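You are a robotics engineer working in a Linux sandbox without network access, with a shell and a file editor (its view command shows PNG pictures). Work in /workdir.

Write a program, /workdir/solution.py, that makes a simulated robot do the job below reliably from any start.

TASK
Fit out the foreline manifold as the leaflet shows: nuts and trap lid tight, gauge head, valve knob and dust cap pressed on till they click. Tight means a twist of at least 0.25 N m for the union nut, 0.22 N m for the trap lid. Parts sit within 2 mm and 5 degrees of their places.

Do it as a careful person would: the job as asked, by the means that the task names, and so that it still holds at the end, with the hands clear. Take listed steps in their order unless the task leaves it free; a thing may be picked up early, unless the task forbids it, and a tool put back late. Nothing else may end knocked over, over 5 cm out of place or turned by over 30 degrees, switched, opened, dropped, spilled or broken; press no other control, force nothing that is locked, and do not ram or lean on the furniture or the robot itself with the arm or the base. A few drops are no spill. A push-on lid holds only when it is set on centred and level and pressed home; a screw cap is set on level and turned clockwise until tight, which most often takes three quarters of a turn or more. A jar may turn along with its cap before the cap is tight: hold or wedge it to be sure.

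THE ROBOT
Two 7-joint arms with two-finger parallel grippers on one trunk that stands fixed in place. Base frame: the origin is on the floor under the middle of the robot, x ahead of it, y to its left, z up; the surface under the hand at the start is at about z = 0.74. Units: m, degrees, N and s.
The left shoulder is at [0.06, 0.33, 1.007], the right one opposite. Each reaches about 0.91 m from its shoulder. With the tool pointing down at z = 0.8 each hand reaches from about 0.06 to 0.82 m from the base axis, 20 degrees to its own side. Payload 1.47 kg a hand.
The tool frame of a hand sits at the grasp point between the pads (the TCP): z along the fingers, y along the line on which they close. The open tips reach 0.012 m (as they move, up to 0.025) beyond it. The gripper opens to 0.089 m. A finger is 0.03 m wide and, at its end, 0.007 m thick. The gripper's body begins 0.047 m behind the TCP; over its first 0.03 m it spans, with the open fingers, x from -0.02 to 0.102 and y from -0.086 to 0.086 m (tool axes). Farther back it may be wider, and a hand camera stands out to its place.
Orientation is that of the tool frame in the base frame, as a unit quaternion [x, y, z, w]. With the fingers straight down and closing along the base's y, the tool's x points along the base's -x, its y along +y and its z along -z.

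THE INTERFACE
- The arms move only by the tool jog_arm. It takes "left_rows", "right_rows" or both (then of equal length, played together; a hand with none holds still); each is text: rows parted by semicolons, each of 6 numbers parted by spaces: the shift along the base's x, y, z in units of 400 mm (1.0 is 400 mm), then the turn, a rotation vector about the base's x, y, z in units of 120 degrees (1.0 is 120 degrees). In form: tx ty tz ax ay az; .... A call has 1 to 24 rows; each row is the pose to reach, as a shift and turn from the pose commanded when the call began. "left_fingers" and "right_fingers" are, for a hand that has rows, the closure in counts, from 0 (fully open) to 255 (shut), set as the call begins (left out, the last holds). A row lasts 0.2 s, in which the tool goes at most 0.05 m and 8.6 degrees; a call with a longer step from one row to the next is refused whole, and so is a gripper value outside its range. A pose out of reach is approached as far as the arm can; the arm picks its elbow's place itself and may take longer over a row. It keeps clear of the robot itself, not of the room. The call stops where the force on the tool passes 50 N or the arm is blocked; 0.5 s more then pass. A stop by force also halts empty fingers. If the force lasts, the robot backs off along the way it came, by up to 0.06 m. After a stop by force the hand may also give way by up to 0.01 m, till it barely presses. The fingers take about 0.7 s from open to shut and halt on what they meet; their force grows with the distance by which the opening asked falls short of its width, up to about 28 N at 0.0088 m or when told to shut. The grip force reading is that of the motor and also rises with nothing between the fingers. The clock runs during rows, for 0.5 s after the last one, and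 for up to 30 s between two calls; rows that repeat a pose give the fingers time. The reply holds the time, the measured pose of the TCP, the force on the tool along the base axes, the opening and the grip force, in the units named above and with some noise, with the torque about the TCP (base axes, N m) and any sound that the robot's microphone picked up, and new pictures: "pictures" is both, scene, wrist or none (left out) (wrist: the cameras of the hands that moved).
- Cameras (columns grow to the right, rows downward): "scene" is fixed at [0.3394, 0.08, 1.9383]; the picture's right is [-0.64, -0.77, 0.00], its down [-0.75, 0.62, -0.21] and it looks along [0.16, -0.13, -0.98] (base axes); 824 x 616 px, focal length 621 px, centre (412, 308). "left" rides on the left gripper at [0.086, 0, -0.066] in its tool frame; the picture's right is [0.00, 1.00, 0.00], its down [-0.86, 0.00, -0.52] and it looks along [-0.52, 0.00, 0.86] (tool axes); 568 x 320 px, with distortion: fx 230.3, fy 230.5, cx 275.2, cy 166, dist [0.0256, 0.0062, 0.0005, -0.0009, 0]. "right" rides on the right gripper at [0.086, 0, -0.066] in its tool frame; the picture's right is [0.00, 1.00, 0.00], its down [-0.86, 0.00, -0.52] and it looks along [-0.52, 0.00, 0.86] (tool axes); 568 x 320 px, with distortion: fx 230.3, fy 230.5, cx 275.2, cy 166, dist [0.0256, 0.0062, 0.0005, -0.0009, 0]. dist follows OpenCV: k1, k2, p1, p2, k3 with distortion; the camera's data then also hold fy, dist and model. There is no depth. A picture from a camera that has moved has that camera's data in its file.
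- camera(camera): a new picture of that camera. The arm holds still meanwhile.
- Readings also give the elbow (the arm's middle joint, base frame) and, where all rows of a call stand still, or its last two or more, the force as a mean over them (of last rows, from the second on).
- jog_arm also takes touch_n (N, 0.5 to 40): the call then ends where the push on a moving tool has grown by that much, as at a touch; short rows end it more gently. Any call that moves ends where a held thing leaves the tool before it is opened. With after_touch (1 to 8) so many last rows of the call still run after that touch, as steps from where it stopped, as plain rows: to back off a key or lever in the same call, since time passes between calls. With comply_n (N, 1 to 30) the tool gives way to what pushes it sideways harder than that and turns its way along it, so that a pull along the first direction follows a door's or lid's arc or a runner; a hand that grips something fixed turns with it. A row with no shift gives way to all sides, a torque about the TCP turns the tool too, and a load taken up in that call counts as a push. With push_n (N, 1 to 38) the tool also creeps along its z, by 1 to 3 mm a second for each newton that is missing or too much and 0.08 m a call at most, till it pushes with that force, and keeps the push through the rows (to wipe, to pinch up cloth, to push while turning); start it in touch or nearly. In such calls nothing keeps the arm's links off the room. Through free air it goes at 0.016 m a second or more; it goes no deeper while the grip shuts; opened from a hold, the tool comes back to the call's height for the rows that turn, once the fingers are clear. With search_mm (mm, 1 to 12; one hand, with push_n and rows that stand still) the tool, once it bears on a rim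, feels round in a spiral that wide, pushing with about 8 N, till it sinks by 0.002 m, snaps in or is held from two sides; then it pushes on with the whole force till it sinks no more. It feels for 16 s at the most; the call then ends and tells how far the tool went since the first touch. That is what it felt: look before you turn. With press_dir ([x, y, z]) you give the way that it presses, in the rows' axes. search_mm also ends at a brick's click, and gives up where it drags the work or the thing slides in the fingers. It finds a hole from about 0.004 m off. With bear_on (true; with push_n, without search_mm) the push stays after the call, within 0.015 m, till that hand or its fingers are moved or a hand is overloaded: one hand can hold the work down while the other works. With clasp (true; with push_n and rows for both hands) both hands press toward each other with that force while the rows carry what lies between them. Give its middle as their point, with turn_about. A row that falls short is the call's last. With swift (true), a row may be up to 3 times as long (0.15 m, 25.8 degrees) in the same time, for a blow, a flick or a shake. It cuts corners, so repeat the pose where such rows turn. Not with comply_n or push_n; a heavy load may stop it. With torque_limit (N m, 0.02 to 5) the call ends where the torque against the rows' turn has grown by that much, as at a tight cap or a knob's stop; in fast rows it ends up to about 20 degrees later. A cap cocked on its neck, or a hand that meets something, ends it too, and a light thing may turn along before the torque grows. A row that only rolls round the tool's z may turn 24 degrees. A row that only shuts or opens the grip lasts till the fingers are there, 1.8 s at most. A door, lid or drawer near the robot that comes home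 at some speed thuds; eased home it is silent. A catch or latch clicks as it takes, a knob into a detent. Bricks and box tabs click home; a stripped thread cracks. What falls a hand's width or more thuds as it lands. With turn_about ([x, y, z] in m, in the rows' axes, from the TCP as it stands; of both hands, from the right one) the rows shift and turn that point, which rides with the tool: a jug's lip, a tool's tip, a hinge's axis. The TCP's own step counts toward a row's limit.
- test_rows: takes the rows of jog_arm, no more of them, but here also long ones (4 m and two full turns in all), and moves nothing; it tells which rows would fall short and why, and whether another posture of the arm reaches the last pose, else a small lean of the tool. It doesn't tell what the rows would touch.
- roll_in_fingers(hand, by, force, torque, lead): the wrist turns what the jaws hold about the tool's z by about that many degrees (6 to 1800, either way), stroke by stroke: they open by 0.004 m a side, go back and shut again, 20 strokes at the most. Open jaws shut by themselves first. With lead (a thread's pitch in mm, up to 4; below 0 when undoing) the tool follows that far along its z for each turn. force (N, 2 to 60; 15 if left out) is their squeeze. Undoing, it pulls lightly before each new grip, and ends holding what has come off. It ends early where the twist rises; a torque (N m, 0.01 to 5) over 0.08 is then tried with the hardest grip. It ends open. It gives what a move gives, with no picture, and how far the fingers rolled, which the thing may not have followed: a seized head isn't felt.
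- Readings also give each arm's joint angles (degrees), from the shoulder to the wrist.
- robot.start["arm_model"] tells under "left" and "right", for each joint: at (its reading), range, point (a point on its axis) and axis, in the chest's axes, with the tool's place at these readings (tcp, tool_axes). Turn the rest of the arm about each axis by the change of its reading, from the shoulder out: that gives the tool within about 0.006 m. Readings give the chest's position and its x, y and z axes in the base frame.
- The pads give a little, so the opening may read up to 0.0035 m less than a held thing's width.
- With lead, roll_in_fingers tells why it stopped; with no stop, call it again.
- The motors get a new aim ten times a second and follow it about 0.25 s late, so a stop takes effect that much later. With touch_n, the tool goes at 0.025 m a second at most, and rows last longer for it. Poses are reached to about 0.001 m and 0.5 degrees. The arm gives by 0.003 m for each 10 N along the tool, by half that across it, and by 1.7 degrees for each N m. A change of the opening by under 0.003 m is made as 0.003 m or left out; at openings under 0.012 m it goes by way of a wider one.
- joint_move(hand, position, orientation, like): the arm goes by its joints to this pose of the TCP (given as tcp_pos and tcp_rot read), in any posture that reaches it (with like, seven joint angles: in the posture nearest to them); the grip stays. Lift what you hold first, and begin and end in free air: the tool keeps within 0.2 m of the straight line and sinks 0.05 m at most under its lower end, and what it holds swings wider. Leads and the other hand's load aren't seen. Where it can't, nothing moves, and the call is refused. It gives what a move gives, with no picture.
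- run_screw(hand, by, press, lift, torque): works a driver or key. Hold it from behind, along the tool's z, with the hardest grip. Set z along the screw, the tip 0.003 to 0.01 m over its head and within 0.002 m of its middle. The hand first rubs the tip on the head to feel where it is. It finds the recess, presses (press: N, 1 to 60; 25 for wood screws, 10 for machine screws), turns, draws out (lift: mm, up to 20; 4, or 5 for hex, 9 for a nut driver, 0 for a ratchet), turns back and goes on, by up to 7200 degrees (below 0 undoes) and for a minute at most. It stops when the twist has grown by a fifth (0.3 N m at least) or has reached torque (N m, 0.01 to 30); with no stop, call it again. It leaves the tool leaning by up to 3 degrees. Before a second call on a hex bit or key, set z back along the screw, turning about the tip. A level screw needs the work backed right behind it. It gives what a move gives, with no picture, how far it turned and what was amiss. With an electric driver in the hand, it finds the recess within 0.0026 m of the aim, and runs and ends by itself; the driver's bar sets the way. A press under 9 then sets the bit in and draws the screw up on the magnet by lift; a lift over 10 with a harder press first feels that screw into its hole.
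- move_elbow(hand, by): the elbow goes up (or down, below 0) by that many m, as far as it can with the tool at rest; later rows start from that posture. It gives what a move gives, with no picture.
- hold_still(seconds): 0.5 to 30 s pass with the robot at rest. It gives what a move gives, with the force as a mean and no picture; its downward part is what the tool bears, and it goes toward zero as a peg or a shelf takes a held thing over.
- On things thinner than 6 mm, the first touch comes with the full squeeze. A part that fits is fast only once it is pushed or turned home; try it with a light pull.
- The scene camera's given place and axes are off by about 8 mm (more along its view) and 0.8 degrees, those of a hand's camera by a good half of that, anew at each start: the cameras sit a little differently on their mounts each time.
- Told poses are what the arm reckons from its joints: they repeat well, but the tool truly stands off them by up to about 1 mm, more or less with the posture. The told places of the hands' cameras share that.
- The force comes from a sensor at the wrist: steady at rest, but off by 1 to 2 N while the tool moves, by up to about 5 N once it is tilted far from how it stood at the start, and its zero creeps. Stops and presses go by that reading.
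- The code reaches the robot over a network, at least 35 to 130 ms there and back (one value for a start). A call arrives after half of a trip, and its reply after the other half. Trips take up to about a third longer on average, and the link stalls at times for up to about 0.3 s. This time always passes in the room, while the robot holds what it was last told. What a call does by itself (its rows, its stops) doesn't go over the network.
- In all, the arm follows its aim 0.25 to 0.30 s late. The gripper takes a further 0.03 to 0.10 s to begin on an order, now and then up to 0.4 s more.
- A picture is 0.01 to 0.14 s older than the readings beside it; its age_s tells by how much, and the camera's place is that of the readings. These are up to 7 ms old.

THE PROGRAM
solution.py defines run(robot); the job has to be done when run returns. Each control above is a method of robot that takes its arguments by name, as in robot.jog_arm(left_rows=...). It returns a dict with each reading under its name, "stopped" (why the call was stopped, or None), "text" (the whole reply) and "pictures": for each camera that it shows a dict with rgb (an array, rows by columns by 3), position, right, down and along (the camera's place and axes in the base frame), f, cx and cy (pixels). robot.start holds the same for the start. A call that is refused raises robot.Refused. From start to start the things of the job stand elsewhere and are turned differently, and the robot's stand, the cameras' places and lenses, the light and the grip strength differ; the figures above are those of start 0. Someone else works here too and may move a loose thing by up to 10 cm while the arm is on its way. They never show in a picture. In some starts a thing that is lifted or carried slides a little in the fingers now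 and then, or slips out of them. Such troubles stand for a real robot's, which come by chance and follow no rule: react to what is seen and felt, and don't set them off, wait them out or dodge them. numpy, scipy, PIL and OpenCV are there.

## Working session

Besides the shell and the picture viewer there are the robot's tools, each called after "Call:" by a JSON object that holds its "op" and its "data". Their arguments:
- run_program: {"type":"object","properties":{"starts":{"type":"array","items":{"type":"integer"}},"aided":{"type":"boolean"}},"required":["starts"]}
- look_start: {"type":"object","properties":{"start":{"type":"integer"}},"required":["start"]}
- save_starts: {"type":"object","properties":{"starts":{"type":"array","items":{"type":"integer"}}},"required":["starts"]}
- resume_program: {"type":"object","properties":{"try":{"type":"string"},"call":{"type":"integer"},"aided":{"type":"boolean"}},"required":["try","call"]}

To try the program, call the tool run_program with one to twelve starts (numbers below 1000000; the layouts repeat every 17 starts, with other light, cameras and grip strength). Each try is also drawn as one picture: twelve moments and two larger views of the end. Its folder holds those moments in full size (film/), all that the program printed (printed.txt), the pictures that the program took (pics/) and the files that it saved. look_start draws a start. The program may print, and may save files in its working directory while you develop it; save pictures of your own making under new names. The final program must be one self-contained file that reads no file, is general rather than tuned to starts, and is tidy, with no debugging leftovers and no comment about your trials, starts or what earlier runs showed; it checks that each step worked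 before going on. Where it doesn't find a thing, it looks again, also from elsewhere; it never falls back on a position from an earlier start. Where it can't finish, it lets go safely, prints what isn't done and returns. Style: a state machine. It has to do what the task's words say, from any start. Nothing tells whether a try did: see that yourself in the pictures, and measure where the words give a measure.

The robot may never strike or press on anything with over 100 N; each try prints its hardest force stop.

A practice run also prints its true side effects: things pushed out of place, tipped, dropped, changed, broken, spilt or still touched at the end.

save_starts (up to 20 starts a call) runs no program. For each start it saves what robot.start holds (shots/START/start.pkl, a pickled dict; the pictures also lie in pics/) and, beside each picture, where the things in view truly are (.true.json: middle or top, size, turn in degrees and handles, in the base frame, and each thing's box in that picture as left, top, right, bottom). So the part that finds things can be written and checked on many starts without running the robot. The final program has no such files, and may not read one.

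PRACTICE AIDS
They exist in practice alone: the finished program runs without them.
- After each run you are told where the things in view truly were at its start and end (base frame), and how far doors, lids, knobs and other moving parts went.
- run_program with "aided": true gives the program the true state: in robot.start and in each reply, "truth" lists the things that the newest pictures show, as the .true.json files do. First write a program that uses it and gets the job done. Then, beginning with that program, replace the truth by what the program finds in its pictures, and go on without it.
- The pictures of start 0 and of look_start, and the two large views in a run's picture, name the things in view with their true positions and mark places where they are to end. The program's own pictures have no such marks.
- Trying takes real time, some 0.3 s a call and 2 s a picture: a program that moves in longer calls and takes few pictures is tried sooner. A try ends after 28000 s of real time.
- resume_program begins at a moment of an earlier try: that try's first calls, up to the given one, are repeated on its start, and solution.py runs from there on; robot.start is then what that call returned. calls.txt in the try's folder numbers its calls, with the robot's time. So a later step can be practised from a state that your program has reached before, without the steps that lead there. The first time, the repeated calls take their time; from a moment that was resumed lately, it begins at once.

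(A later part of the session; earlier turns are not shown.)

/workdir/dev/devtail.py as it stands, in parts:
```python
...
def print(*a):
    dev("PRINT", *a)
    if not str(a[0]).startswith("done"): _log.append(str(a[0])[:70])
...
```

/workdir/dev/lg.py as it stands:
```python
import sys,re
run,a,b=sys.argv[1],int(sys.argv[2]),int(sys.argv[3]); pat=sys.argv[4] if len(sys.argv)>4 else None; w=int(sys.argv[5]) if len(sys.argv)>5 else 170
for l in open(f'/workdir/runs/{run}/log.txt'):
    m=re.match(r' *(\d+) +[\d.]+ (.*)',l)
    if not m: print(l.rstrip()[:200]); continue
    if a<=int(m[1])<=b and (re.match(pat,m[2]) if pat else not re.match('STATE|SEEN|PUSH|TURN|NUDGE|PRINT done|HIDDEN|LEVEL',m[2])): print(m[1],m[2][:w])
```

```bash
cd /workdir/dev; python lg.py 025_start117 0 400 'SEEN|PRINT|CHOSE|CHECK|TOP|ASTRAY|SEAT|HELD|AGAIN|LEVEL' 420 | head -90
```

```text
58 SEEN [('gauge tube', [0.7646, -0.0611], 0, 1.06, 0.76, 1.0), ('trap lid', [0.5809, -0.2693], 0, 1.05, 0.63, 1.0), ('small ring', [0.6882, 0.3895], 0, 1.02, 0.88, 1.0), ('small ring', [0.5268, 0.3348], 0, 1.03, 0.89, 1.0), ('drying cartridge', [0.7413, 0.183], 0, 1.0, 0.73, 1.0), ('hose nozzle', [0.7666, 0.0644], 0, 0.99, 0.65, 1.0), ('blanking stopper', [0.5989, -0.1898], 0, 1.01, 0.74, 1.0), ('gauge head', [0.5548, 
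58 CHOSE drying cartridge on the trap port left [0.7413 0.183  0.74  ] lean 0 yaw 68 tilt 0 clr 16.8 cost 3.8  0
62 SEEN [('drying cartridge', [0.742, 0.1825], 0, 1.0, 0.58, 1.0), ('large ring', [0.8148, 0.2721], 0, 0.89, 0.66, 1.0), ('hose nozzle', [0.7674, 0.0633], 0, 0.99, 0.51, 1.0)]
62 AGAIN [ 0.6 -0.5  0. ] 16.8
64 LEVEL 0.74 [-0.1  0.1  0.1] [-0.0007 -0.0002 -0.0005]
66 HELD drying cartridge w 0.0128 [-0.3 -0.  61.8]
72 SEAT drying cartridge [0. 0.] depth -2.5 [0.32 0.04]
106 TOP drying cartridge True depth -33.0
119 CHECK drying cartridge [-0.14  0.35 -0.03] lean 0.1 q 0.67
119 PRINT done: drying cartridge on the trap port
119 CHOSE small ring on the gauge port left [0.5713 0.1032 0.74  ] lean 0 yaw 56 tilt 0 clr 16.1 cost 4.0  0
122 SEEN [('small ring', [0.572, 0.1032], 0, 1.06, 0.71, 1.0), ('valve housing', [0.5393, -0.0089], 0, 0.97, 0.49, 1.0), ('union nut', [0.4885, 0.1542], 0, 0.96, 0.65, 1.0), ('union nut', [0.4751, 0.0589], 0, 0.81, 0.64, 0.65)]
122 AGAIN [0.7 0.  0. ] 15.5
125 LEVEL 0.7403 [-0.3  0.   0.1] [-0.0001 -0.0003 -0.0042]
127 HELD small ring w 0.0349 [-0.7 -0.  26.6]
132 SEAT small ring [0. 0.] depth -2.1 [0.09 0.34]
136 CHECK small ring [ 0.12 -0.11 -0.18] lean 0.5 q 0.66
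136 PRINT done: small ring on the gauge port
136 CHOSE small ring on the vent port left [0.6577 0.2606 0.74  ] lean 0 yaw 93 tilt 0 clr 18.2 cost 3.8 relay 0
140 SEEN [('small ring', [0.6588, 0.2602], 0, 1.04, 0.7, 1.0), ('union nut', [0.5724, 0.2448], 0, 0.94, 0.63, 1.0), ('small ring', [0.6896, 0.3899], 0, 1.0, 0.66, 1.0)]
140 AGAIN [ 1.1 -0.4  0. ] 18.3
143 LEVEL 0.7404 [-0.3  0.   0.1] [ 0.0006  0.0006 -0.0039]
145 HELD small ring w 0.0349 [ 0.2 -0.  26.6]
148 SEEN [('union nut', [0.4758, 0.0582], 0, 1.03, 0.61, 1.0), ('union nut', [0.4884, 0.1539], 0, 1.0, 0.58, 1.0)]
152 CHOSE small ring on the vent port right [0.5673 0.1141 0.74  ] lean 0 yaw 51 tilt 0 clr 18.1 cost 3.9  0
158 SEEN [('union nut', [0.4763, 0.0583], 0, 1.06, 0.58, 1.0), ('small ring', [0.5678, 0.1138], 0, 0.99, 0.7, 1.0), ('union nut', [0.5735, 0.2449], 0, 1.0, 0.5, 0.71), ('valve housing', [0.54, -0.0092], 0, 0.96, 0.58, 1.0), ('union nut', [0.4892, 0.1538], 0, 0.8, 0.58, 0.53)]
158 AGAIN [ 0.4 -0.3  0. ] 18.2
161 LEVEL 0.7403 [-0.1  0.   0.5] [-0.0003 -0.0002 -0.0041]
164 PRINT setback: the fingers shut to 0 mm on the small ring
167 SEEN [('valve housing', [0.5394, -0.009], 0, 1.02, 0.61, 1.0), ('union nut', [0.4888, 0.154], 0, 0.97, 0.59, 1.0), ('union nut', [0.4764, 0.059], 0, 0.94, 0.62, 1.0), ('union nut', [0.5725, 0.2449], 0, 0.86, 0.6, 0.6), ('small ring', [0.5665, 0.1936], 0, 1.02, 0.75, 1.0)]
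167 CHOSE small ring on the vent port right [0.5665 0.1936 0.74  ] lean 0 yaw 66 tilt 5 clr 9.9 cost 7.8 relay 5
170 SEEN [('union nut', [0.5727, 0.2448], 0, 1.02, 0.61, 1.0)]
170 PRINT setback: the small ring is not where it was seen
177 SEEN [('union nut', [0.5723, 0.2449], 0, 1.03, 0.67, 1.0), ('small ring', [0.5283, 0.3346], 0, 1.02, 0.71, 1.0), ('valve housing', [0.5395, -0.0094], 0, 1.01, 0.62, 1.0), ('union nut', [0.489, 0.154], 0, 0.97, 0.64, 1.0), ('union nut', [0.4763, 0.0587], 0, 0.97, 0.65, 1.0)]
179 SEEN [('union nut', [0.4883, 0.1543], 0, 1.06, 0.65, 1.0), ('union nut', [0.5723, 0.2444], 0, 1.04, 0.61, 1.0), ('union nut', [0.4758, 0.0589], 0, 1.04, 0.68, 1.0), ('valve housing', [0.5395, -0.0082], 0, 1.0, 0.73, 0.78)]
182 SEEN [('union nut', [0.4882, 0.1543], 0, 1.06, 0.72, 0.93), ('union nut', [0.5722, 0.2448], 0, 1.04, 0.67, 1.0), ('small ring', [0.5278, 0.3349], 0, 1.0, 0.72, 1.0), ('small ring', [0.6884, 0.3872], 0, 0.95, 0.67, 1.0)]
185 SEEN [('gauge tube', [0.7646, -0.0611], 0, 1.06, 0.76, 1.0), ('trap lid', [0.5809, -0.2693], 0, 1.05, 0.64, 1.0), ('small ring', [0.6882, 0.3895], 0, 1.02, 0.88, 1.0), ('small ring', [0.5268, 0.3348], 0, 1.03, 0.89, 1.0), ('hose nozzle', [0.7666, 0.0644], 0, 0.99, 0.65, 1.0), ('blanking stopper', [0.5989, -0.1898], 0, 1.02, 0.74, 1.0), ('gauge head', [0.5548, -0.1273], 0, 0.99, 0.78, 1.0), ('large ring', [0.8132, 0.2
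188 SEEN [('union nut', [0.4757, 0.0591], 0, 1.01, 0.68, 1.0), ('union nut', [0.4883, 0.1544], 0, 1.01, 0.63, 1.0), ('union nut', [0.5718, 0.2451], 0, 0.99, 0.69, 0.71), ('valve housing', [0.5395, -0.0087], 0, 0.95, 0.75, 0.71)]
190 SEEN [('hose nozzle', [0.7678, 0.0635], 0, 1.03, 0.65, 1.0), ('union nut', [0.5725, 0.2452], 0, 0.95, 0.63, 1.0)]
192 SEEN [('small ring', [0.528, 0.3352], 0, 1.05, 0.77, 1.0), ('small ring', [0.6901, 0.3898], 0, 1.06, 0.71, 1.0), ('union nut', [0.5724, 0.2449], 0, 1.04, 0.67, 1.0), ('union nut', [0.4884, 0.1543], 0, 1.0, 0.67, 1.0)]
194 SEEN [('union nut', [0.4883, 0.1548], 0, 1.06, 0.63, 1.0), ('valve housing', [0.5389, -0.009], 0, 1.04, 0.61, 1.0), ('blanking stopper', [0.5996, -0.1914], 0, 1.02, 0.67, 1.0), ('union nut', [0.4624, -0.1608], 0, 1.02, 0.68, 1.0), ('union nut', [0.4758, 0.0589], 0, 1.02, 0.64, 1.0), ('gauge head', [0.5553, -0.128], 0, 1.01, 0.69, 1.0)]
196 SEEN [('small ring', [0.6896, 0.3894], 0, 1.11, 0.79, 1.0), ('small ring', [0.528, 0.3349], 0, 1.03, 0.65, 1.0), ('union nut', [0.5718, 0.245], 0, 0.96, 0.67, 0.73), ('large ring', [0.8149, 0.2718], 0, 0.98, 0.75, 1.0)]
198 SEEN [('gauge tube', [0.7649, -0.0614], 0, 1.07, 0.65, 1.0), ('blanking stopper', [0.5993, -0.1904], 0, 1.02, 0.71, 0.99), ('dust cap', [0.7466, -0.1901], 0, 0.99, 0.74, 1.0), ('gauge head', [0.5552, -0.1273], 0, 1.01, 0.62, 1.0), ('valve housing', [0.5398, -0.0085], 0, 0.97, 0.58, 1.0)]
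203 SEEN [('union nut', [0.4628, -0.1609], 0, 1.03, 0.57, 1.0), ('trap lid', [0.5806, -0.2716], 0, 1.02, 0.36, 1.0), ('blanking stopper', [0.5998, -0.1911], 0, 1.02, 0.64, 1.0), ('valve knob', [0.5085, -0.4039], 0, 1.01, 0.58, 1.0)]
205 SEEN [('blanking stopper', [0.5994, -0.1908], 0, 1.01, 0.53, 1.0), ('dust cap', [0.747, -0.191], 0, 0.99, 0.59, 1.0), ('gauge head', [0.5551, -0.1277], 0, 0.96, 0.54, 1.0)]
207 SEEN [('valve knob', [0.5092, -0.4027], 0, 0.98, 0.68, 1.0)]
209 SEEN [('valve knob', [0.5097, -0.4028], 0, 0.99, 0.62, 1.0)]
209 PRINT setback: the small ring is not to be seen
213 ASTRAY small ring [-0.2  8.4 -0.2] lean 13.1 q 0.31 seated 0.22
218 TOP small ring False depth -8.6
219 PRINT setback: the small ring is not on its port
225 ASTRAY small ring [-0.3  0.8 -2.1] lean 1.9 q 0.61 seated 0.66
230 TOP small ring True depth -2.7
231 PRINT done: small ring on the gauge port
237 ASTRAY small ring [-1.1  8.7  0.5] lean 14.8 q 0.33 seated 0.19
242 TOP small ring False depth -9.8
243 PRINT setback: the small ring is not on its port
249 ASTRAY small ring [-0.   1.1 -1.9] lean 2.1 q 0.64 seated 0.67
254 TOP small ring True depth -2.9
255 PRINT done: small ring on the gauge port
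261 ASTRAY small ring [ 0.   8.5 -0.3] lean 13.0 q 0.31 seated 0.25
266 TOP small ring False depth -9.2
267 PRINT setback: the small ring is not on its port
273 ASTRAY small ring [ 0.   0.7 -2.2] lean 1.9 q 0.62 seated 0.67
278 TOP small ring True depth -2.9
279 PRINT done: small ring on the gauge port
284 SEEN [('gauge head', [0.5548, -0.1277], 0, 1.01, 0.6, 1.0), ('blanking stopper', [0.6003, -0.1906], 0, 1.0, 0.55, 0.99), ('dust cap', [0.7466, -0.1905], 0, 0.96, 0.67, 1.0), ('union nut', [0.4622, -0.1604], 0, 0.91, 0.61, 1.0), ('valve housing', [0.5396, -0.0088], 0, 0.97, 0.59, 1.0)]
286 SEEN [('trap lid', [0.5824, -0.2703], 0, 1.02, 0.35, 1.0), ('blanking stopper', [0.5999, -0.1904], 0, 1.02, 0.61, 1.0), ('dust cap', [0.7473, -0.1906], 0, 0.99, 0.69, 1.0), ('gauge tube', [0.7659, -0.0618], 0, 0.96, 0.52, 1.0)]
289 SEEN [('gauge head', [0.5554, -0.1276], 0, 1.02, 0.64, 1.0), ('blanking stopper', [0.5995, -0.1908], 0, 1.01, 0.59, 1.0), ('union nut', [0.4627, -0.1606], 0, 1.02, 0.63, 0.97), ('dust cap', [0.7471, -0.1908], 0, 0.97, 0.69, 1.0), ('valve housing', [0.54, -0.0088], 0, 1.01, 0.63, 1.0), ('gauge tube', [0.7654, -0.0625], 0, 0.82, 0.57, 1.0)]
292 SEEN [('gauge tube', [0.7646, -0.0611], 0, 1.06, 0.76, 1.0), ('trap lid', [0.5809, -0.2693], 0, 1.06, 0.63, 1.0), ('small ring', [0.6882, 0.3895], 0, 1.02, 0.88, 1.0), ('small ring', [0.5268, 0.3348], 0, 1.03, 0.89, 1.0), ('hose nozzle', [0.7666, 0.0644], 0, 0.99, 0.65, 1.0), ('blanking stopper', [0.5989, -0.1898], 0, 1.01, 0.74, 1.0), ('gauge head', [0.5548, -0.1272], 0, 0.99, 0.78, 1.0), ('large ring', [0.8132, 0.2
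295 SEEN [('gauge head', [0.5548, -0.1277], 0, 1.02, 0.57, 0.94), ('blanking stopper', [0.6002, -0.1909], 0, 0.99, 0.61, 0.86), ('dust cap', [0.7466, -0.191], 0, 0.99, 0.6, 1.0)]
297 SEEN [('trap lid', [0.5824, -0.2709], 0, 1.01, 0.37, 1.0), ('valve knob', [0.5085, -0.404], 0, 1.01, 0.62, 0.98), ('blanking stopper', [0.5998, -0.1911], 0, 0.98, 0.69, 0.72), ('gauge head', [0.5555, -0.128], 0, 0.98, 0.61, 0.75), ('union nut', [0.4629, -0.1609], 0, 0.98, 0.59, 1.0)]
299 SEEN [('gauge tube', [0.766, -0.0631], 0, 1.03, 0.63, 1.0), ('blanking stopper', [0.6002, -0.1901], 0, 1.02, 0.54, 1.0), ('dust cap', [0.7468, -0.1915], 0, 0.98, 0.7, 1.0), ('gauge head', [0.555, -0.1284], 0, 0.99, 0.59, 1.0), ('valve housing', [0.54, -0.0093], 0, 0.96, 0.59, 1.0)]
301 SEEN [('union nut', [0.4622, -0.1611], 0, 1.02, 0.67, 1.0), ('blanking stopper', [0.5995, -0.1916], 0, 1.02, 0.64, 1.0), ('union nut', [0.4761, 0.0587], 0, 1.02, 0.61, 1.0), ('gauge head', [0.5553, -0.1281], 0, 1.01, 0.67, 1.0), ('valve housing', [0.5393, -0.0097], 0, 1.0, 0.62, 1.0)]
303 SEEN [('valve knob', [0.5099, -0.4028], 0, 0.97, 0.59, 1.0), ('trap lid', [0.5807, -0.271], 0, 0.8, 0.39, 0.85)]
305 SEEN [('valve knob', [0.5091, -0.4033], 0, 0.97, 0.67, 1.0), ('trap lid', [0.5824, -0.2697], 0, 0.97, 0.35, 0.64)]
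307 SEEN [('small ring', [0.5666, 0.1937], 0, 1.06, 0.7, 0.96), ('hose nozzle', [0.7683, 0.0627], 0, 1.03, 0.6, 0.91)]
307 CHOSE small ring on the vent port right [0.5666 0.1937 0.74  ] lean 0 yaw 66 tilt 5 clr 9.8 cost 7.7 relay 5
310 SEEN [('union nut', [0.5728, 0.2449], 0, 1.03, 0.6, 1.0)]
310 PRINT setback: the small ring is not where it was seen
317 SEEN [('union nut', [0.572, 0.2451], 0, 1.02, 0.66, 1.0), ('small ring', [0.5279, 0.3348], 0, 1.02, 0.74, 1.0), ('valve housing', [0.5393, -0.0092], 0, 1.02, 0.62, 1.0), ('union nut', [0.4887, 0.1541], 0, 0.97, 0.64, 1.0), ('union nut', [0.476, 0.0588], 0, 0.97, 0.66, 1.0)]
319 SEEN [('union nut', [0.4879, 0.154], 0, 1.06, 0.66, 1.0), ('union nut', [0.4753, 0.0585], 0, 1.04, 0.67, 1.0), ('union nut', [0.5722, 0.2441], 0, 1.04, 0.64, 1.0), ('valve housing', [0.5391, -0.0088], 0, 0.99, 0.73, 0.8)]
322 SEEN [('union nut', [0.488, 0.1547], 0, 1.06, 0.64, 0.93), ('union nut', [0.5721, 0.2452], 0, 1.03, 0.67, 1.0), ('small ring', [0.5277, 0.3354], 0, 0.96, 0.72, 1.0)]
325 SEEN [('gauge tube', [0.7646, -0.061], 0, 1.11, 0.76, 1.0), ('trap lid', [0.5809, -0.2693], 0, 1.05, 0.63, 1.0), ('small ring', [0.6882, 0.3895], 0, 1.02, 0.88, 1.0), ('small ring', [0.5268, 0.3348], 0, 1.03, 0.89, 1.0), ('hose nozzle', [0.7666, 0.0644], 0, 0.99, 0.65, 1.0), ('blanking stopper', [0.5989, -0.1898], 0, 1.02, 0.74, 1.0), ('gauge head', [0.5548, -0.1272], 0, 0.99, 0.78, 1.0), ('large ring', [0.8132, 0.27
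328 SEEN [('union nut', [0.5726, 0.2455], 0, 1.02, 0.63, 1.0), ('valve housing', [0.5398, -0.0094], 0, 1.02, 0.64, 1.0), ('small ring', [0.5282, 0.3354], 0, 1.02, 0.71, 1.0), ('union nut', [0.4762, 0.0588], 0, 1.0, 0.65, 1.0), ('union nut', [0.4887, 0.1542], 0, 0.99, 0.59, 1.0)]
330 SEEN [('hose nozzle', [0.7682, 0.0633], 0, 1.0, 0.62, 1.0), ('union nut', [0.5735, 0.2445], 0, 0.95, 0.67, 1.0), ('small ring', [0.6902, 0.3895], 0, 0.99, 0.7, 1.0), ('large ring', [0.8155, 0.2719], 0, 0.7, 0.69, 0.43)]
332 SEEN [('small ring', [0.5281, 0.3348], 0, 1.09, 0.79, 1.0), ('union nut', [0.5724, 0.2445], 0, 1.06, 0.67, 1.0), ('union nut', [0.4884, 0.1534], 0, 1.01, 0.67, 1.0)]
334 SEEN [('valve housing', [0.5394, -0.0089], 0, 1.04, 0.59, 1.0), ('union nut', [0.4885, 0.1544], 0, 1.03, 0.69, 1.0), ('union nut', [0.4759, 0.0587], 0, 1.02, 0.67, 1.0), ('union nut', [0.4627, -0.1608], 0, 0.99, 0.64, 1.0), ('gauge head', [0.5554, -0.1279], 0, 0.98, 0.65, 1.0)]
336 SEEN [('small ring', [0.69, 0.3892], 0, 1.07, 0.76, 1.0), ('small ring', [0.5288, 0.3348], 0, 1.02, 0.71, 1.0), ('union nut', [0.5735, 0.2454], 0, 0.94, 0.65, 1.0), ('large ring', [0.8153, 0.2713], 0, 0.91, 0.74, 1.0)]
338 SEEN [('blanking stopper', [0.5991, -0.1914], 0, 1.02, 0.62, 1.0), ('gauge head', [0.555, -0.128], 0, 0.99, 0.61, 1.0), ('valve housing', [0.5401, -0.009], 0, 0.95, 0.6, 1.0), ('hose nozzle', [0.768, 0.0637], 0, 0.87, 0.51, 0.58)]
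```

```bash
cd /workdir/dev; cat pv.py; cat u1.py; python pv.py 025_start117 158 167 170 177 179 182
```

```text
from lib import *
run=sys.argv[1]; P=runpics(run); ims=[]
for a in sys.argv[2:]:
    n=max(k for k in P if k<=int(a)); im=Image.open(P[n]).convert('RGB').resize((568,320)); ImageDraw.Draw(im).text((3,3),str(n),fill=(255,255,0)); ims.append(im)
sheet(ims,2)
from lib import *
def getview(run,n,job,C,P):
    if 'scene' in P[n]:
        q=json.load(open(P[n][:-4]+'.json')); q['rgb']=np.array(Image.open(P[n]).convert('RGB')); return View(q,job.scene_correction)
    return armview(run,n,job,C,P)
def mkbench(job,v): return Bench(v,job.manifold,job.manifold.blocks()+job.leaflet.blocks()+[box_round(b) for b in job.built()])
if __name__=='__main__':
    run,kind=sys.argv[1:3]; spot=np.array([float(sys.argv[3]),float(sys.argv[4]),BENCH]); lean=int(sys.argv[5]); C,P=calls(run),runpics(run); ims=[]
    for n in map(int,sys.argv[6:]):
        job=loadckpt(run,n); v=getview(run,n,job,C,P); B=mkbench(job,v); pl=disc_grid(spot,0.03,4*MM); odd=B.odd_places(pl)
        G=sorted(B.guesses(pl,kind,lean),key=lambda g:-g[0])[:4]; S=[B.sighting(g[1]) for g in G]
        print(n,len(odd),'nearest odd',min([apart(o,spot) for o in odd],default=9),[(round(g[0],2),round(bearing(s.body.axis)),((s.body.middle-spot)[:2]*1e3).round(0).tolist(),round(s.colours,2),round(s.edges,2),round(s.share,2)) for g,s in zip(G,S)])
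        if S: s=max(S,key=lambda s:s.worth); ims.append(overlay(v,[s.body],half=int(0.045/v.pixel_size(spot)),scale=6,text=str(n)))
    sheet(ims,4,size=300)
```

View /tmp/a.png

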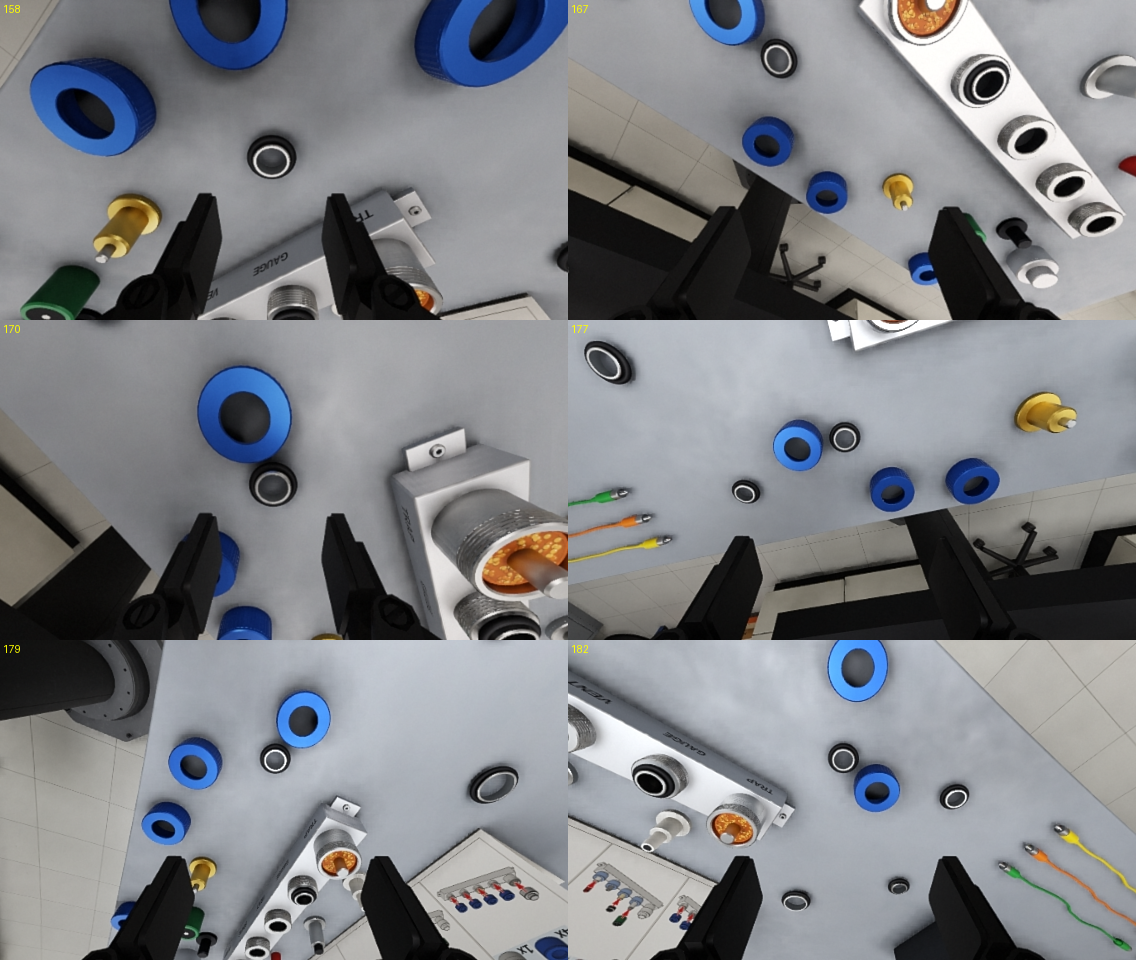

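```bash
cd /workdir/dev; cat lib.py | head -120; python u1.py 025_start117 "small ring" 0.5665 0.1936 0 167 170 177 179 182 185 307 310
```

```text
import glob,os,pickle,json,sys,time
dev=checkpoint=sabotage=lambda *a:None
_d=os.path.dirname(os.path.abspath(__file__))
for _f in sorted(glob.glob(_d+'/src/*.py')): exec(compile(open(_f).read(),_f,'exec'))
from PIL import Image, ImageDraw
np.set_printoptions(precision=4,suppress=True,linewidth=200)
def overlay(view,bodies,centre=None,half=45,scale=4,others=(),text=''):
    c=view.project(bodies[0].middle if centre is None else centre); x0,y0=int(c[0]-half),int(c[1]-half)
    im=Image.fromarray(view.rgb.astype(np.uint8)).crop((x0,y0,x0+2*half,y0+2*half)).resize((int(2*half*scale),)*2,Image.BICUBIC); D=ImageDraw.Draw(im)
    for b in bodies:
        p,_=b.edges(view.eye,2.5*view.pixel_size(b.middle)); p=p[view.sees(p,[o for o in list(others)+list(bodies) if o is not b])]
        for u,v in (view.project(p)-[x0,y0]+0.5)*scale: D.rectangle([u-0.5,v-0.5,u+0.5,v+0.5],fill=(255,0,255))
    D.text((2,2),text,fill=(255,255,0)); return im
def sheet(ims,cols,out='/tmp/a.png',size=None):
    if size: ims=[i.resize((size,size)) for i in ims]
    w,h=ims[0].size; W=Image.new('RGB',(w*cols,h*((len(ims)+cols-1)//cols)))
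    for i,im in enumerate(ims): W.paste(im,(i%cols*w,i//cols*h))
    W.save(out)
def logview(l,h='right',c=None):
    q=l[1]; return View(l[2][h],c,finger_blocks(np.array(q[h+'_tcp_pos']),Rotation.from_quat(q[h+'_tcp_rot']).as_matrix(),q[h+'_grip_width'],0.0015))
NAMES={'small centring ring':'small ring','large centring ring':'large ring'}
def truth_bodies(things):
    return [Body(NAMES.get(t['name'],t['name']),np.array(list(t['centre'][:2])+[0.74])) for t in things if NAMES.get(t['name'],t['name']) in SHAPES]
def shot(s,cam):
    d=pickle.load(open(f'{_d}/../shots/{s}/start.pkl','rb')); th=json.load(open(f'{_d}/../shots/{s}/pics/000_{cam}.true.json'))['things']
    return d,th

def arm_blocks(q,h):
    p=np.array(q[h+'_tcp_pos']); A=Rotation.from_quat(q[h+'_tcp_rot']).as_matrix(); sh=np.array([0.06,0.33 if h=='left' else -0.33,1.007]); el=np.array(q[h+'_elbow']); w=p-0.26*A[:,2]
    return [box_between(sh-UP*0.2,sh,0.075),box_between(sh,el,0.085),box_between(el,w,0.11),Block(p,A,(-0.06,-0.095,-0.3),(0.125,0.095,0.02))]
def shotview(s,cam,C=None):
    d,th=shot(s,cam); c=None if C is None else C[s,cam][0]
    if cam=='scene': scr=arm_blocks(d,'left')+arm_blocks(d,'right')
    else: scr=finger_blocks(np.array(d[cam+'_tcp_pos']),Rotation.from_quat(d[cam+'_tcp_rot']).as_matrix(),d[cam+'_grip_width'],0.0015)+arm_blocks(d,'left' if cam=='right' else 'right')
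    return View(d['pictures'][cam],c,scr),truth_bodies(th)
def layout(k):
    m=Manifold(*pickle.load(open(_d+'/man.pkl','rb'))[k%17]); l=Leaflet(*pickle.load(open(_d+'/leaf.pkl','rb'))[k%17])
    def zone(p):
        q=(p-m.origin)@level_axes(m.angle); return (q[...,0]>-0.3)&(q[...,0]<0.33)&(np.abs(q[...,1])<0.55)
    return m,l,zone,m.blocks()+l.blocks()+[box_round(m.socket(p)) for p in PORTS]

def runpics(run):
    """call number -> picture file, for camera calls"""
    calls=[int(l.split()[0]) for l in open(f'{_d}/../runs/{run}/calls.log') if l.split()[2]=='camera' or "'pictures'" in l]
    fs=[f for f in sorted(glob.glob(f'{_d}/../runs/{run}/pics/*.png'),key=lambda f:int(os.path.basename(f).split('_')[0])) if not os.path.basename(f).startswith('000_')]
    return dict(zip(calls,fs[-len(calls):] if len(fs)>len(calls) else fs))
def runview(run,call,c=None,screens=()):
    f=runpics(run)[call]; p=json.load(open(f[:-4]+'.json')); p['rgb']=np.array(Image.open(f).convert('RGB')); return View(p,c,screens)
import re
def runpose(run,call,h):
    """last reading of a hand at or before a call: position, axes, opening"""
    out=None
    for l in open(f'{_d}/../runs/{run}/calls.log'):
        if int(l.split()[0])>call: break
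        if h+'_rows' in l:
            m=re.search(r'\} (\[.*?\]) (\[.*?\]) (\[.*?\]) (\[.*?\]) ([0-9.]+)',l)
            out=np.array(eval(m[1])),Rotation.from_quat(eval(m[2])).as_matrix(),float(m[5])
    return out
import ast,io
def loadckpt(run,n=None):
    ns=sorted(int(f.split('_')[-1][:-4]) for f in glob.glob(f'{_d}/../runs/{run}/ckpt_*.pkl')); n=ns[-1] if n is None else max([k for k in ns if k<=n] or ns[:1])
    class U(pickle.Unpickler):
        def persistent_load(s,k): return None if k in('ROBOT','NONE') else globals()[k]
        def find_class(s,m,name): return globals()[name] if name in globals() and isinstance(globals()[name],type) else super().find_class(m,name)
    return U(open(f'{_d}/../runs/{run}/ckpt_{n}.pkl','rb')).load()
def table(run):
    return {int(l.split(' ',1)[0]):ast.literal_eval(l.split(' ',1)[1]) for l in open(f'{_d}/../runs/{run}/truth.log')}
def calls(run):
    C={}
    for l in open(f'{_d}/../runs/{run}/calls.log'):
        m=re.search(r'\} (\[.*?\]) (\[.*?\]) (\[.*?\]) (\[.*?\]) ([0-9.]+)',l)
        if m: C[int(l.split()[0])]=('left' if "'left" in l else 'right',np.array(eval(m[1])),Rotation.from_quat(eval(m[2])).as_matrix(),float(m[5]))
    return C
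def armview(run,n,job,C,P=None):
    h,p,A,w=C[n]; arm=[a for a in job.arms if a.side==h][0]; f=(P or runpics(run))[n]
    q=json.load(open(f[:-4]+'.json')); q['rgb']=np.array(Image.open(f).convert('RGB'))
    q['position']=p+A@CAMERA
    return View(q,arm.correction,finger_blocks(p,A,w,1.2*MM))
167 105 nearest odd 0.0 [(np.float64(0.9), 0, [-0.0, 0.0], 0.86, 0.75, 1.0)]
170 81 nearest odd 0.0 [(np.float64(0.47), 0, [-0.0, -0.0], 0.43, 0.67, 1.0)]
177 95 nearest odd 0.0 [(np.float64(0.86), 0, [-0.0, 0.0], 0.85, 0.77, 1.0)]
179 85 nearest odd 0.0 [(np.float64(0.44), 0, [-0.0, 0.0], 0.4, 0.76, 1.0)]
182 108 nearest odd 0.0 [(np.float64(0.9), 0, [-0.0, 0.0], 0.9, 0.77, 1.0)]
185 96 nearest odd 0.0 [(np.float64(0.64), 0, [-1.0, 0.0], 0.66, 0.88, 1.0)]
307 67 nearest odd 0.0 [(np.float64(1.05), 0, [0.0, 0.0], 1.06, 0.7, 0.96)]
310 84 nearest odd 0.0 [(np.float64(0.46), 0, [-0.0, -0.0], 0.44, 0.68, 1.0)]
```

```bash
cd /workdir/dev; python lg.py 025_start113 0 2000 'PRINT|CHOSE|HELD|AGAIN|LEVEL|DOWN' 220 | awk '/gauge tube/{f=1} f' | head -50; python lg.py 025_start121 0 2000 'PRINT set|CHOSE union|AGAIN' 220 | tail -30
```

```text
326 CHOSE gauge tube on the gauge port right [ 0.5802 -0.313   0.74  ] lean 0 yaw 12 tilt 0 clr 17.6 cost 3.8 relay 0
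331 AGAIN [-0.2  0.5  0. ] 18.2
334 LEVEL 0.74 [ 0.  -0.3  0.4] [-0.0003  0.0001 -0.0152]
336 HELD gauge tube w 0.0241 [-0.3  0.1 37. ]
341 DOWN True [ 0.5173 -0.1601  0.7399] 0 0 0 [ 25.1  20.9  -4.7 124.7   3.   34.2  -2.1]
343 CHOSE gauge tube on the gauge port left [ 0.5173 -0.1601  0.74  ] lean 0 yaw -17 tilt 0 clr 16.8 cost 3.8  0
349 AGAIN [-0.6 -1.   0. ] 17.4
352 LEVEL 0.7402 [-0.4  0.2  0.8] [ 0.0001 -0.0006 -0.0151]
354 HELD gauge tube w 0.0241 [ 0.  -0.  36.4]
355 PRINT setback: the gauge tube left the fingers
360 CHOSE hose nozzle on the pump port right [ 0.7145 -0.0438  0.74  ] lean 0 yaw 24 tilt 10 clr 10.6 cost 8.7 relay 10
363 AGAIN [0.5 0.1 0. ] 10.5
366 LEVEL 0.7399 [-0.3  0.   0.6] [ 0.0008  0.0001 -0.0123]
368 HELD hose nozzle w 0.0241 [-1.7 -0.1 36.8]
377 DOWN True [ 0.518 -0.16   0.74 ] 0 10 0 [ 18.6  17.    1.6 134.9  -1.1  18.    1.1]
379 CHOSE hose nozzle on the pump port right [ 0.518 -0.16   0.74 ] lean 0 yaw -20 tilt 0 clr 19.8 cost 4.1  0
382 AGAIN [ 0.3 -0.2  0. ] 19.9
385 LEVEL 0.7402 [-0.3 -0.2  0.8] [ 0.0001 -0.     -0.013 ]
387 HELD hose nozzle w 0.0241 [-0.3 -0.1 34.6]
396 PRINT done: hose nozzle on the pump port
396 CHOSE gauge tube on the gauge port right [ 0.5823 -0.2207  0.74  ] lean 103 yaw 136 tilt 45 clr 2.8 cost 33.4 relay -30
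400 AGAIN [ 1.  -0.1  0. ] None
400 CHOSE gauge tube on the gauge port right [ 0.5833 -0.2208  0.74  ] lean 103 yaw 225 tilt 0 clr 18.8 cost 15.5 relay 0
405 AGAIN [-0.7  0.6  0. ] 18.8
408 LEVEL 0.7401 [-0.3 -0.1  0.6] [ 0.0001  0.     -0.0075]
411 PRINT setback: the fingers shut to 54 mm on the gauge tube
414 CHOSE gauge tube on the gauge port right [ 0.5827 -0.2199  0.74  ] lean 103 yaw 225 tilt 0 clr 19.9 cost 16.1 relay 0
417 AGAIN [0.1 0.2 0. ] 18.6
420 LEVEL 0.7404 [-0.5  0.   0.6] [ 0.0003 -0.0005 -0.0073]
423 PRINT setback: the fingers shut to 55 mm on the gauge tube
426 CHOSE gauge tube on the gauge port right [ 0.583  -0.2199  0.74  ] lean 103 yaw 225 tilt 0 clr 19.5 cost 16.0 relay 0
429 AGAIN [-0.2  0.   0. ] 19.0
432 LEVEL 0.74 [-0.1 -0.2  0.7] [ 0.      0.     -0.0075]
435 PRINT setback: the fingers shut to 54 mm on the gauge tube
438 CHOSE gauge tube on the gauge port right [ 0.5833 -0.2205  0.74  ] lean 103 yaw 225 tilt 0 clr 19.5 cost 16.1 relay 0
441 AGAIN [ 0.4 -0.   0. ] 19.3
444 LEVEL 0.7401 [-0.4 -0.3  0.6] [-0.0004  0.0001 -0.0076]
447 PRINT setback: the fingers shut to 54 mm on the gauge tube
450 CHOSE gauge tube on the gauge port right [ 0.5839 -0.2218  0.74  ] lean 103 yaw -46 tilt -15 clr 3.2 cost 26.9 relay 62
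453 AGAIN [-0.5  0.5  0. ] 2.7
457 LEVEL 0.7402 [-0.1 -0.7  0.6] [-0.0003  0.0011 -0.0077]
459 HELD gauge tube w 0.0237 [-24.    0.2  19.3]
460 PRINT setback: the gauge tube left the fingers
463 CHOSE gauge tube on the gauge port right [ 0.6462 -0.2985  0.74  ] lean 103 yaw 398 tilt 0 clr 6.0 cost 18.2 relay 0
465 AGAIN [-1.4  0.2  0. ] 6.0
470 LEVEL 0.7403 [-0.1 -0.2  0.3] [ 0.0002 -0.0003 -0.0072]
473 PRINT setback: the fingers shut to 54 mm on the gauge tube
476 CHOSE gauge tube on the gauge port right [ 0.6445 -0.2963  0.74  ] lean 103 yaw 218 tilt 0 clr 6.0 cost 22.2 relay 0
479 AGAIN [-0.1 -0.2  0. ] 6.0
482 LEVEL 0.7401 [-0.5 -0.2  0.5] [ 0.     -0.0001 -0.0074]
208 AGAIN [ 0.2 -0.   0. ] 19.7
226 PRINT setback: the small ring is not where it was seen
228 AGAIN [-0.   0.3  0. ] 8.1
234 PRINT setback: the fingers shut to 0 mm on the small ring
240 AGAIN [ 0.  -0.4  0. ] 13.2
257 AGAIN [ 6.6 18.5  0. ] 17.7
274 AGAIN [-0.2 -0.2  0. ] 16.8
291 AGAIN [-0.3  0.1  0. ] 6.1
308 AGAIN [ 7.2 18.5  0. ] 14.8
326 AGAIN [0.3 0.3 0. ] 11.4
348 PRINT setback: the trap lid is not where it was seen
350 AGAIN [ 0.1 -0.1  0. ] 9.1
394 CHOSE union nut on the gauge port left [0.397  0.1118 0.74  ] lean 0 yaw -53 tilt 0 clr 34.0 cost 3.8  0
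397 PRINT setback: the union nut is not where it was seen
397 CHOSE union nut on the gauge port left [0.4048 0.1315 0.74  ] lean 0 yaw -140 tilt 0 clr 33.5 cost 3.8  0
399 AGAIN [-0.4  0.   0. ] 33.9
444 CHOSE union nut on the vent port left [0.2857 0.1493 0.74  ] lean 0 yaw -49 tilt 0 clr 15.8 cost 4.0  0
447 AGAIN [ 0.2 -0.4  0. ] 15.8
496 CHOSE union nut on the spare port left [0.346  0.3104 0.74  ] lean 0 yaw -54 tilt 0 clr 17.5 cost 3.9  0
499 PRINT setback: the union nut is not where it was seen
499 CHOSE union nut on the spare port left [0.3543 0.3317 0.74  ] lean 0 yaw 0 tilt 0 clr 20.6 cost 4.0  0
501 AGAIN [-0.4 -0.   0. ] 20.5
550 CHOSE union nut on the pump port left [0.5049 0.4723 0.74  ] lean 0 yaw -62 tilt 0 clr 12.7 cost 4.8  0
554 PRINT setback: the union nut is not where it was seen
554 CHOSE union nut on the pump port left [0.5154 0.4964 0.74  ] lean 0 yaw -60 tilt 0 clr 13.0 cost 5.4  0
556 AGAIN [-0.2 -0.1  0. ] 13.0
607 PRINT setback: the gauge head is not where it was seen
609 AGAIN [-0.3  0.   0. ] 20.9
646 AGAIN [ 6.5 18.   0. ] 20.1
686 AGAIN [-0.1  0.3  0. ] 6.0
```

```bash
cd /workdir/dev; python lg.py 025_start121 0 70 'MANIFOLD|HIDDEN|LEAFLET|CAL' 330; for r in ../runs/02[45]_start*; do b=$(basename $r); echo -n "$b "; python lg.py $b 0 3000 'AGAIN' 100 | head -12 | python -c "
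import sys,re,numpy as np
v=[np.hypot(*map(float,re.findall(r'-?[0-9.]+',l.split('[')[1])[:2])) for l in sys.stdin]; print(np.round(np.percentile(v,[50,90]),1),end=' ')"; python lg.py $b 0 70 'MANIFOLD' 330 | sed 's/.*angle=[^)]*) \([0-9.]*\) Leaf.*/\1/' | cut -c1-6; done; python pv.py 025_start121 1 2 3 4 5 6
```

```text
2 HIDDEN [0.0]
3 MANIFOLD Manifold(origin=array([0.5175, 0.0525, 0.74  ]), angle=0.0) 1.2465203523635866 Leaflet(origin=array([0.6895, 0.0545, 0.74  ]), angle=-1.0)
10 CAL1 left 10 0.21096956310354642 [-0.0014 -0.0008  0.0084  0.0085  0.0002  0.0005] Manifold(origin=array([0.5246, 0.07  , 0.7403]), angle=-0.04973964198050394)
49 CAL2 left 29 0.17226283288164268 [-0.002  -0.0017  0.0101  0.0077  0.0024  0.0019] Manifold(origin=array([0.5246, 0.0701, 0.74  ]), angle=-0.05885244989982685)
59 CAL1 right 0 inf [0. 0. 0. 0. 0. 0.] Manifold(origin=array([0.5246, 0.0701, 0.74  ]), angle=-0.05885244989982685)
61 HIDDEN [0.0]
024_start100 [0.6 1.1] 1.1067
024_start101 [1.4 2.4] 1.2257
024_start102 [0.8 1.4] 1.1554
024_start103 [0.6 0.9] 1.2585
024_start104 [0.6 2.7] 1.2618
024_start105 [1.4 2.8] 1.2072
024_start106 [0.7 1.2] 1.2349
024_start107 [0.8 2.4] 1.1597
024_start108 [0.8 1.2] 1.3579
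024_start109 [1.  1.6] 1.3333
024_start110 [0.3 0.8] 1.4290
024_start111 [0.8 2.1] 1.4238
025_start112 [0.4 1.1] 1.2576
025_start113 [0.6 1.2] 1.4928
025_start114 [0.9 1.6] 1.2999
025_start115 [0.8 2.7] 1.3569
025_start116 [1.1 2.8] 1.4303
025_start117 [0.7 1.1] 1.2104
025_start118 [0.8 1.5] 1.3269
025_start119 [1.1 2.1] 1.0699
025_start120 [0.6 1.2] 1.3418
025_start121 [ 0.3 17.8] 1.2465
025_start122 [1.1 2.3] 1.2927
025_start127 [0.6 1. ] 1.5860Traceback (most recent call last):
  File "/workdir/dev/pv.py", line 4, in <module>
    n=max(k for k in P if k<=int(a)); im=Image.open(P[n]).convert('RGB').resize((568,320)); ImageDraw.Draw(im).text((3,3),str(n),fill=(255,255,0)); ims.append(im)
ValueError: max() iterable argument is empty
```

View /tmp/a.png

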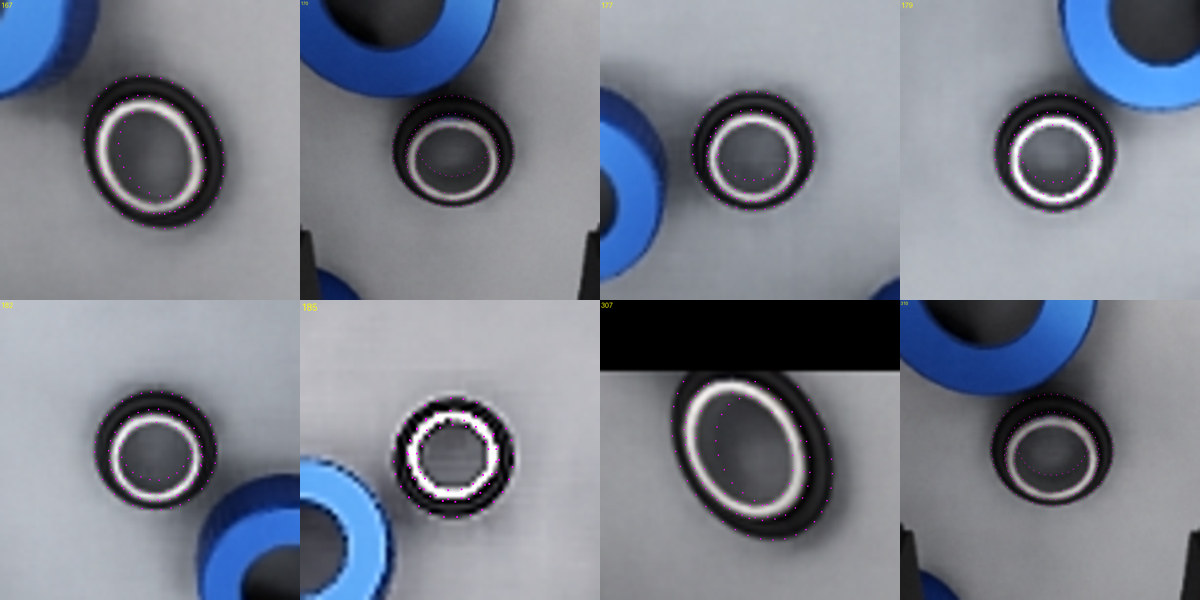

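```bash
cd /workdir/dev; python lg.py 025_start121 48 72 . 200 | head -30; python pv.py 025_start121 53 55 56 57 59 62
```

```text
49 PORT trap [0.5245 0.2319 0.8078] [([-0.3, 0.52], 0.42), ([-0.38, -0.85], 0.5)]
49 PORT gauge [0.5247 0.1501 0.7899] [([0.04, -0.15], 0.42), ([0.01, 0.17], 0.45)]
49 PORT vent [0.5249 0.0702 0.7897] [([0.34, 0.33], 0.43), ([0.26, -0.14], 0.45)]
49 PORT spare [ 0.5244 -0.0098  0.7898] [([-0.07, 0.07], 0.47), ([-0.21, 0.24], 0.42)]
49 PORT pump [ 0.5246 -0.0899  0.7896] [([0.06, 0.06], 0.38), ([0.12, 0.04], 0.47)]
49 CAL2 left 29 0.17226283288164268 [-0.002  -0.0017  0.0101  0.0077  0.0024  0.0019] Manifold(origin=array([0.5246, 0.0701, 0.74  ]), angle=-0.05885244989982685)
52 JUMP left [-54.  -40.8  -0.8 133.6  -0.4  87.3 -89.5] [-0.0003  0.     -0.0002]
53 JUMP right [  27.7   -1.9    4.9  105.8    0.3   76.1 -110.4] [ 0.     -0.0009  0.0001]
59 CAL1 right 0 inf [0. 0. 0. 0. 0. 0.] Manifold(origin=array([0.5246, 0.0701, 0.74  ]), angle=-0.05885244989982685)
59 PRINT setback: the right camera does not show the ports clearly
59 STATE choose drying cartridge on the trap port right
59 STATE search drying cartridge on the trap port right
61 JUMP right [-54.7 -41.   -0.2 133.7  -0.1  87.1  90.2] [-0.0006  0.0001 -0.0001]
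61 HIDDEN [0.0]
62 SEEN [('trap lid', [0.4958, -0.2015], 0, 1.07, 0.59, 1.0), ('gauge tube', [0.4015, -0.1976], 0, 0.93, 0.74, 1.0), ('small ring', [0.6137, 0.2083], 0, 1.05, 0.88, 1.0), ('union nut', [0.5049, 0.4723], 
62 STATE choose drying cartridge on the trap port right
62 CHOSE drying cartridge on the trap port left [0.5728 0.3387 0.74  ] lean 0 yaw -39 tilt 0 clr 33.6 cost 3.8  0
62 STATE approach drying cartridge on the trap port right
63 JUMP left [  -3.    -1.6    2.   105.5    0.1   76.3 -129.9] [ 0.0006 -0.0009 -0.0002]
65 SEEN [('drying cartridge', [0.5841, 0.3614], 0, 1.0, 0.47, 0.97), ('small ring', [0.6246, 0.2286], 0, 1.0, 0.6, 1.0)]
65 PRINT setback: the drying cartridge is not where it was seen
65 STATE choose drying cartridge on the trap port left
65 CHOSE drying cartridge on the trap port left [0.5841 0.3614 0.74  ] lean 0 yaw -107 tilt 0 clr 29.4 cost 3.9  0
65 STATE approach drying cartridge on the trap port left
67 SEEN [('drying cartridge', [0.5836, 0.3607], 0, 0.98, 0.56, 1.0)]
67 AGAIN [-0.5 -0.7  0. ] 29.4
67 STATE take drying cartridge on the trap port left
69 LEVEL 0.74 [0.2 0.8 0.3] [-0.0004  0.0005 -0.    ]
71 HELD drying cartridge w 0.0128 [-0.3 -0.  61.8]
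71 STATE carry drying cartridge on the trap port left
```

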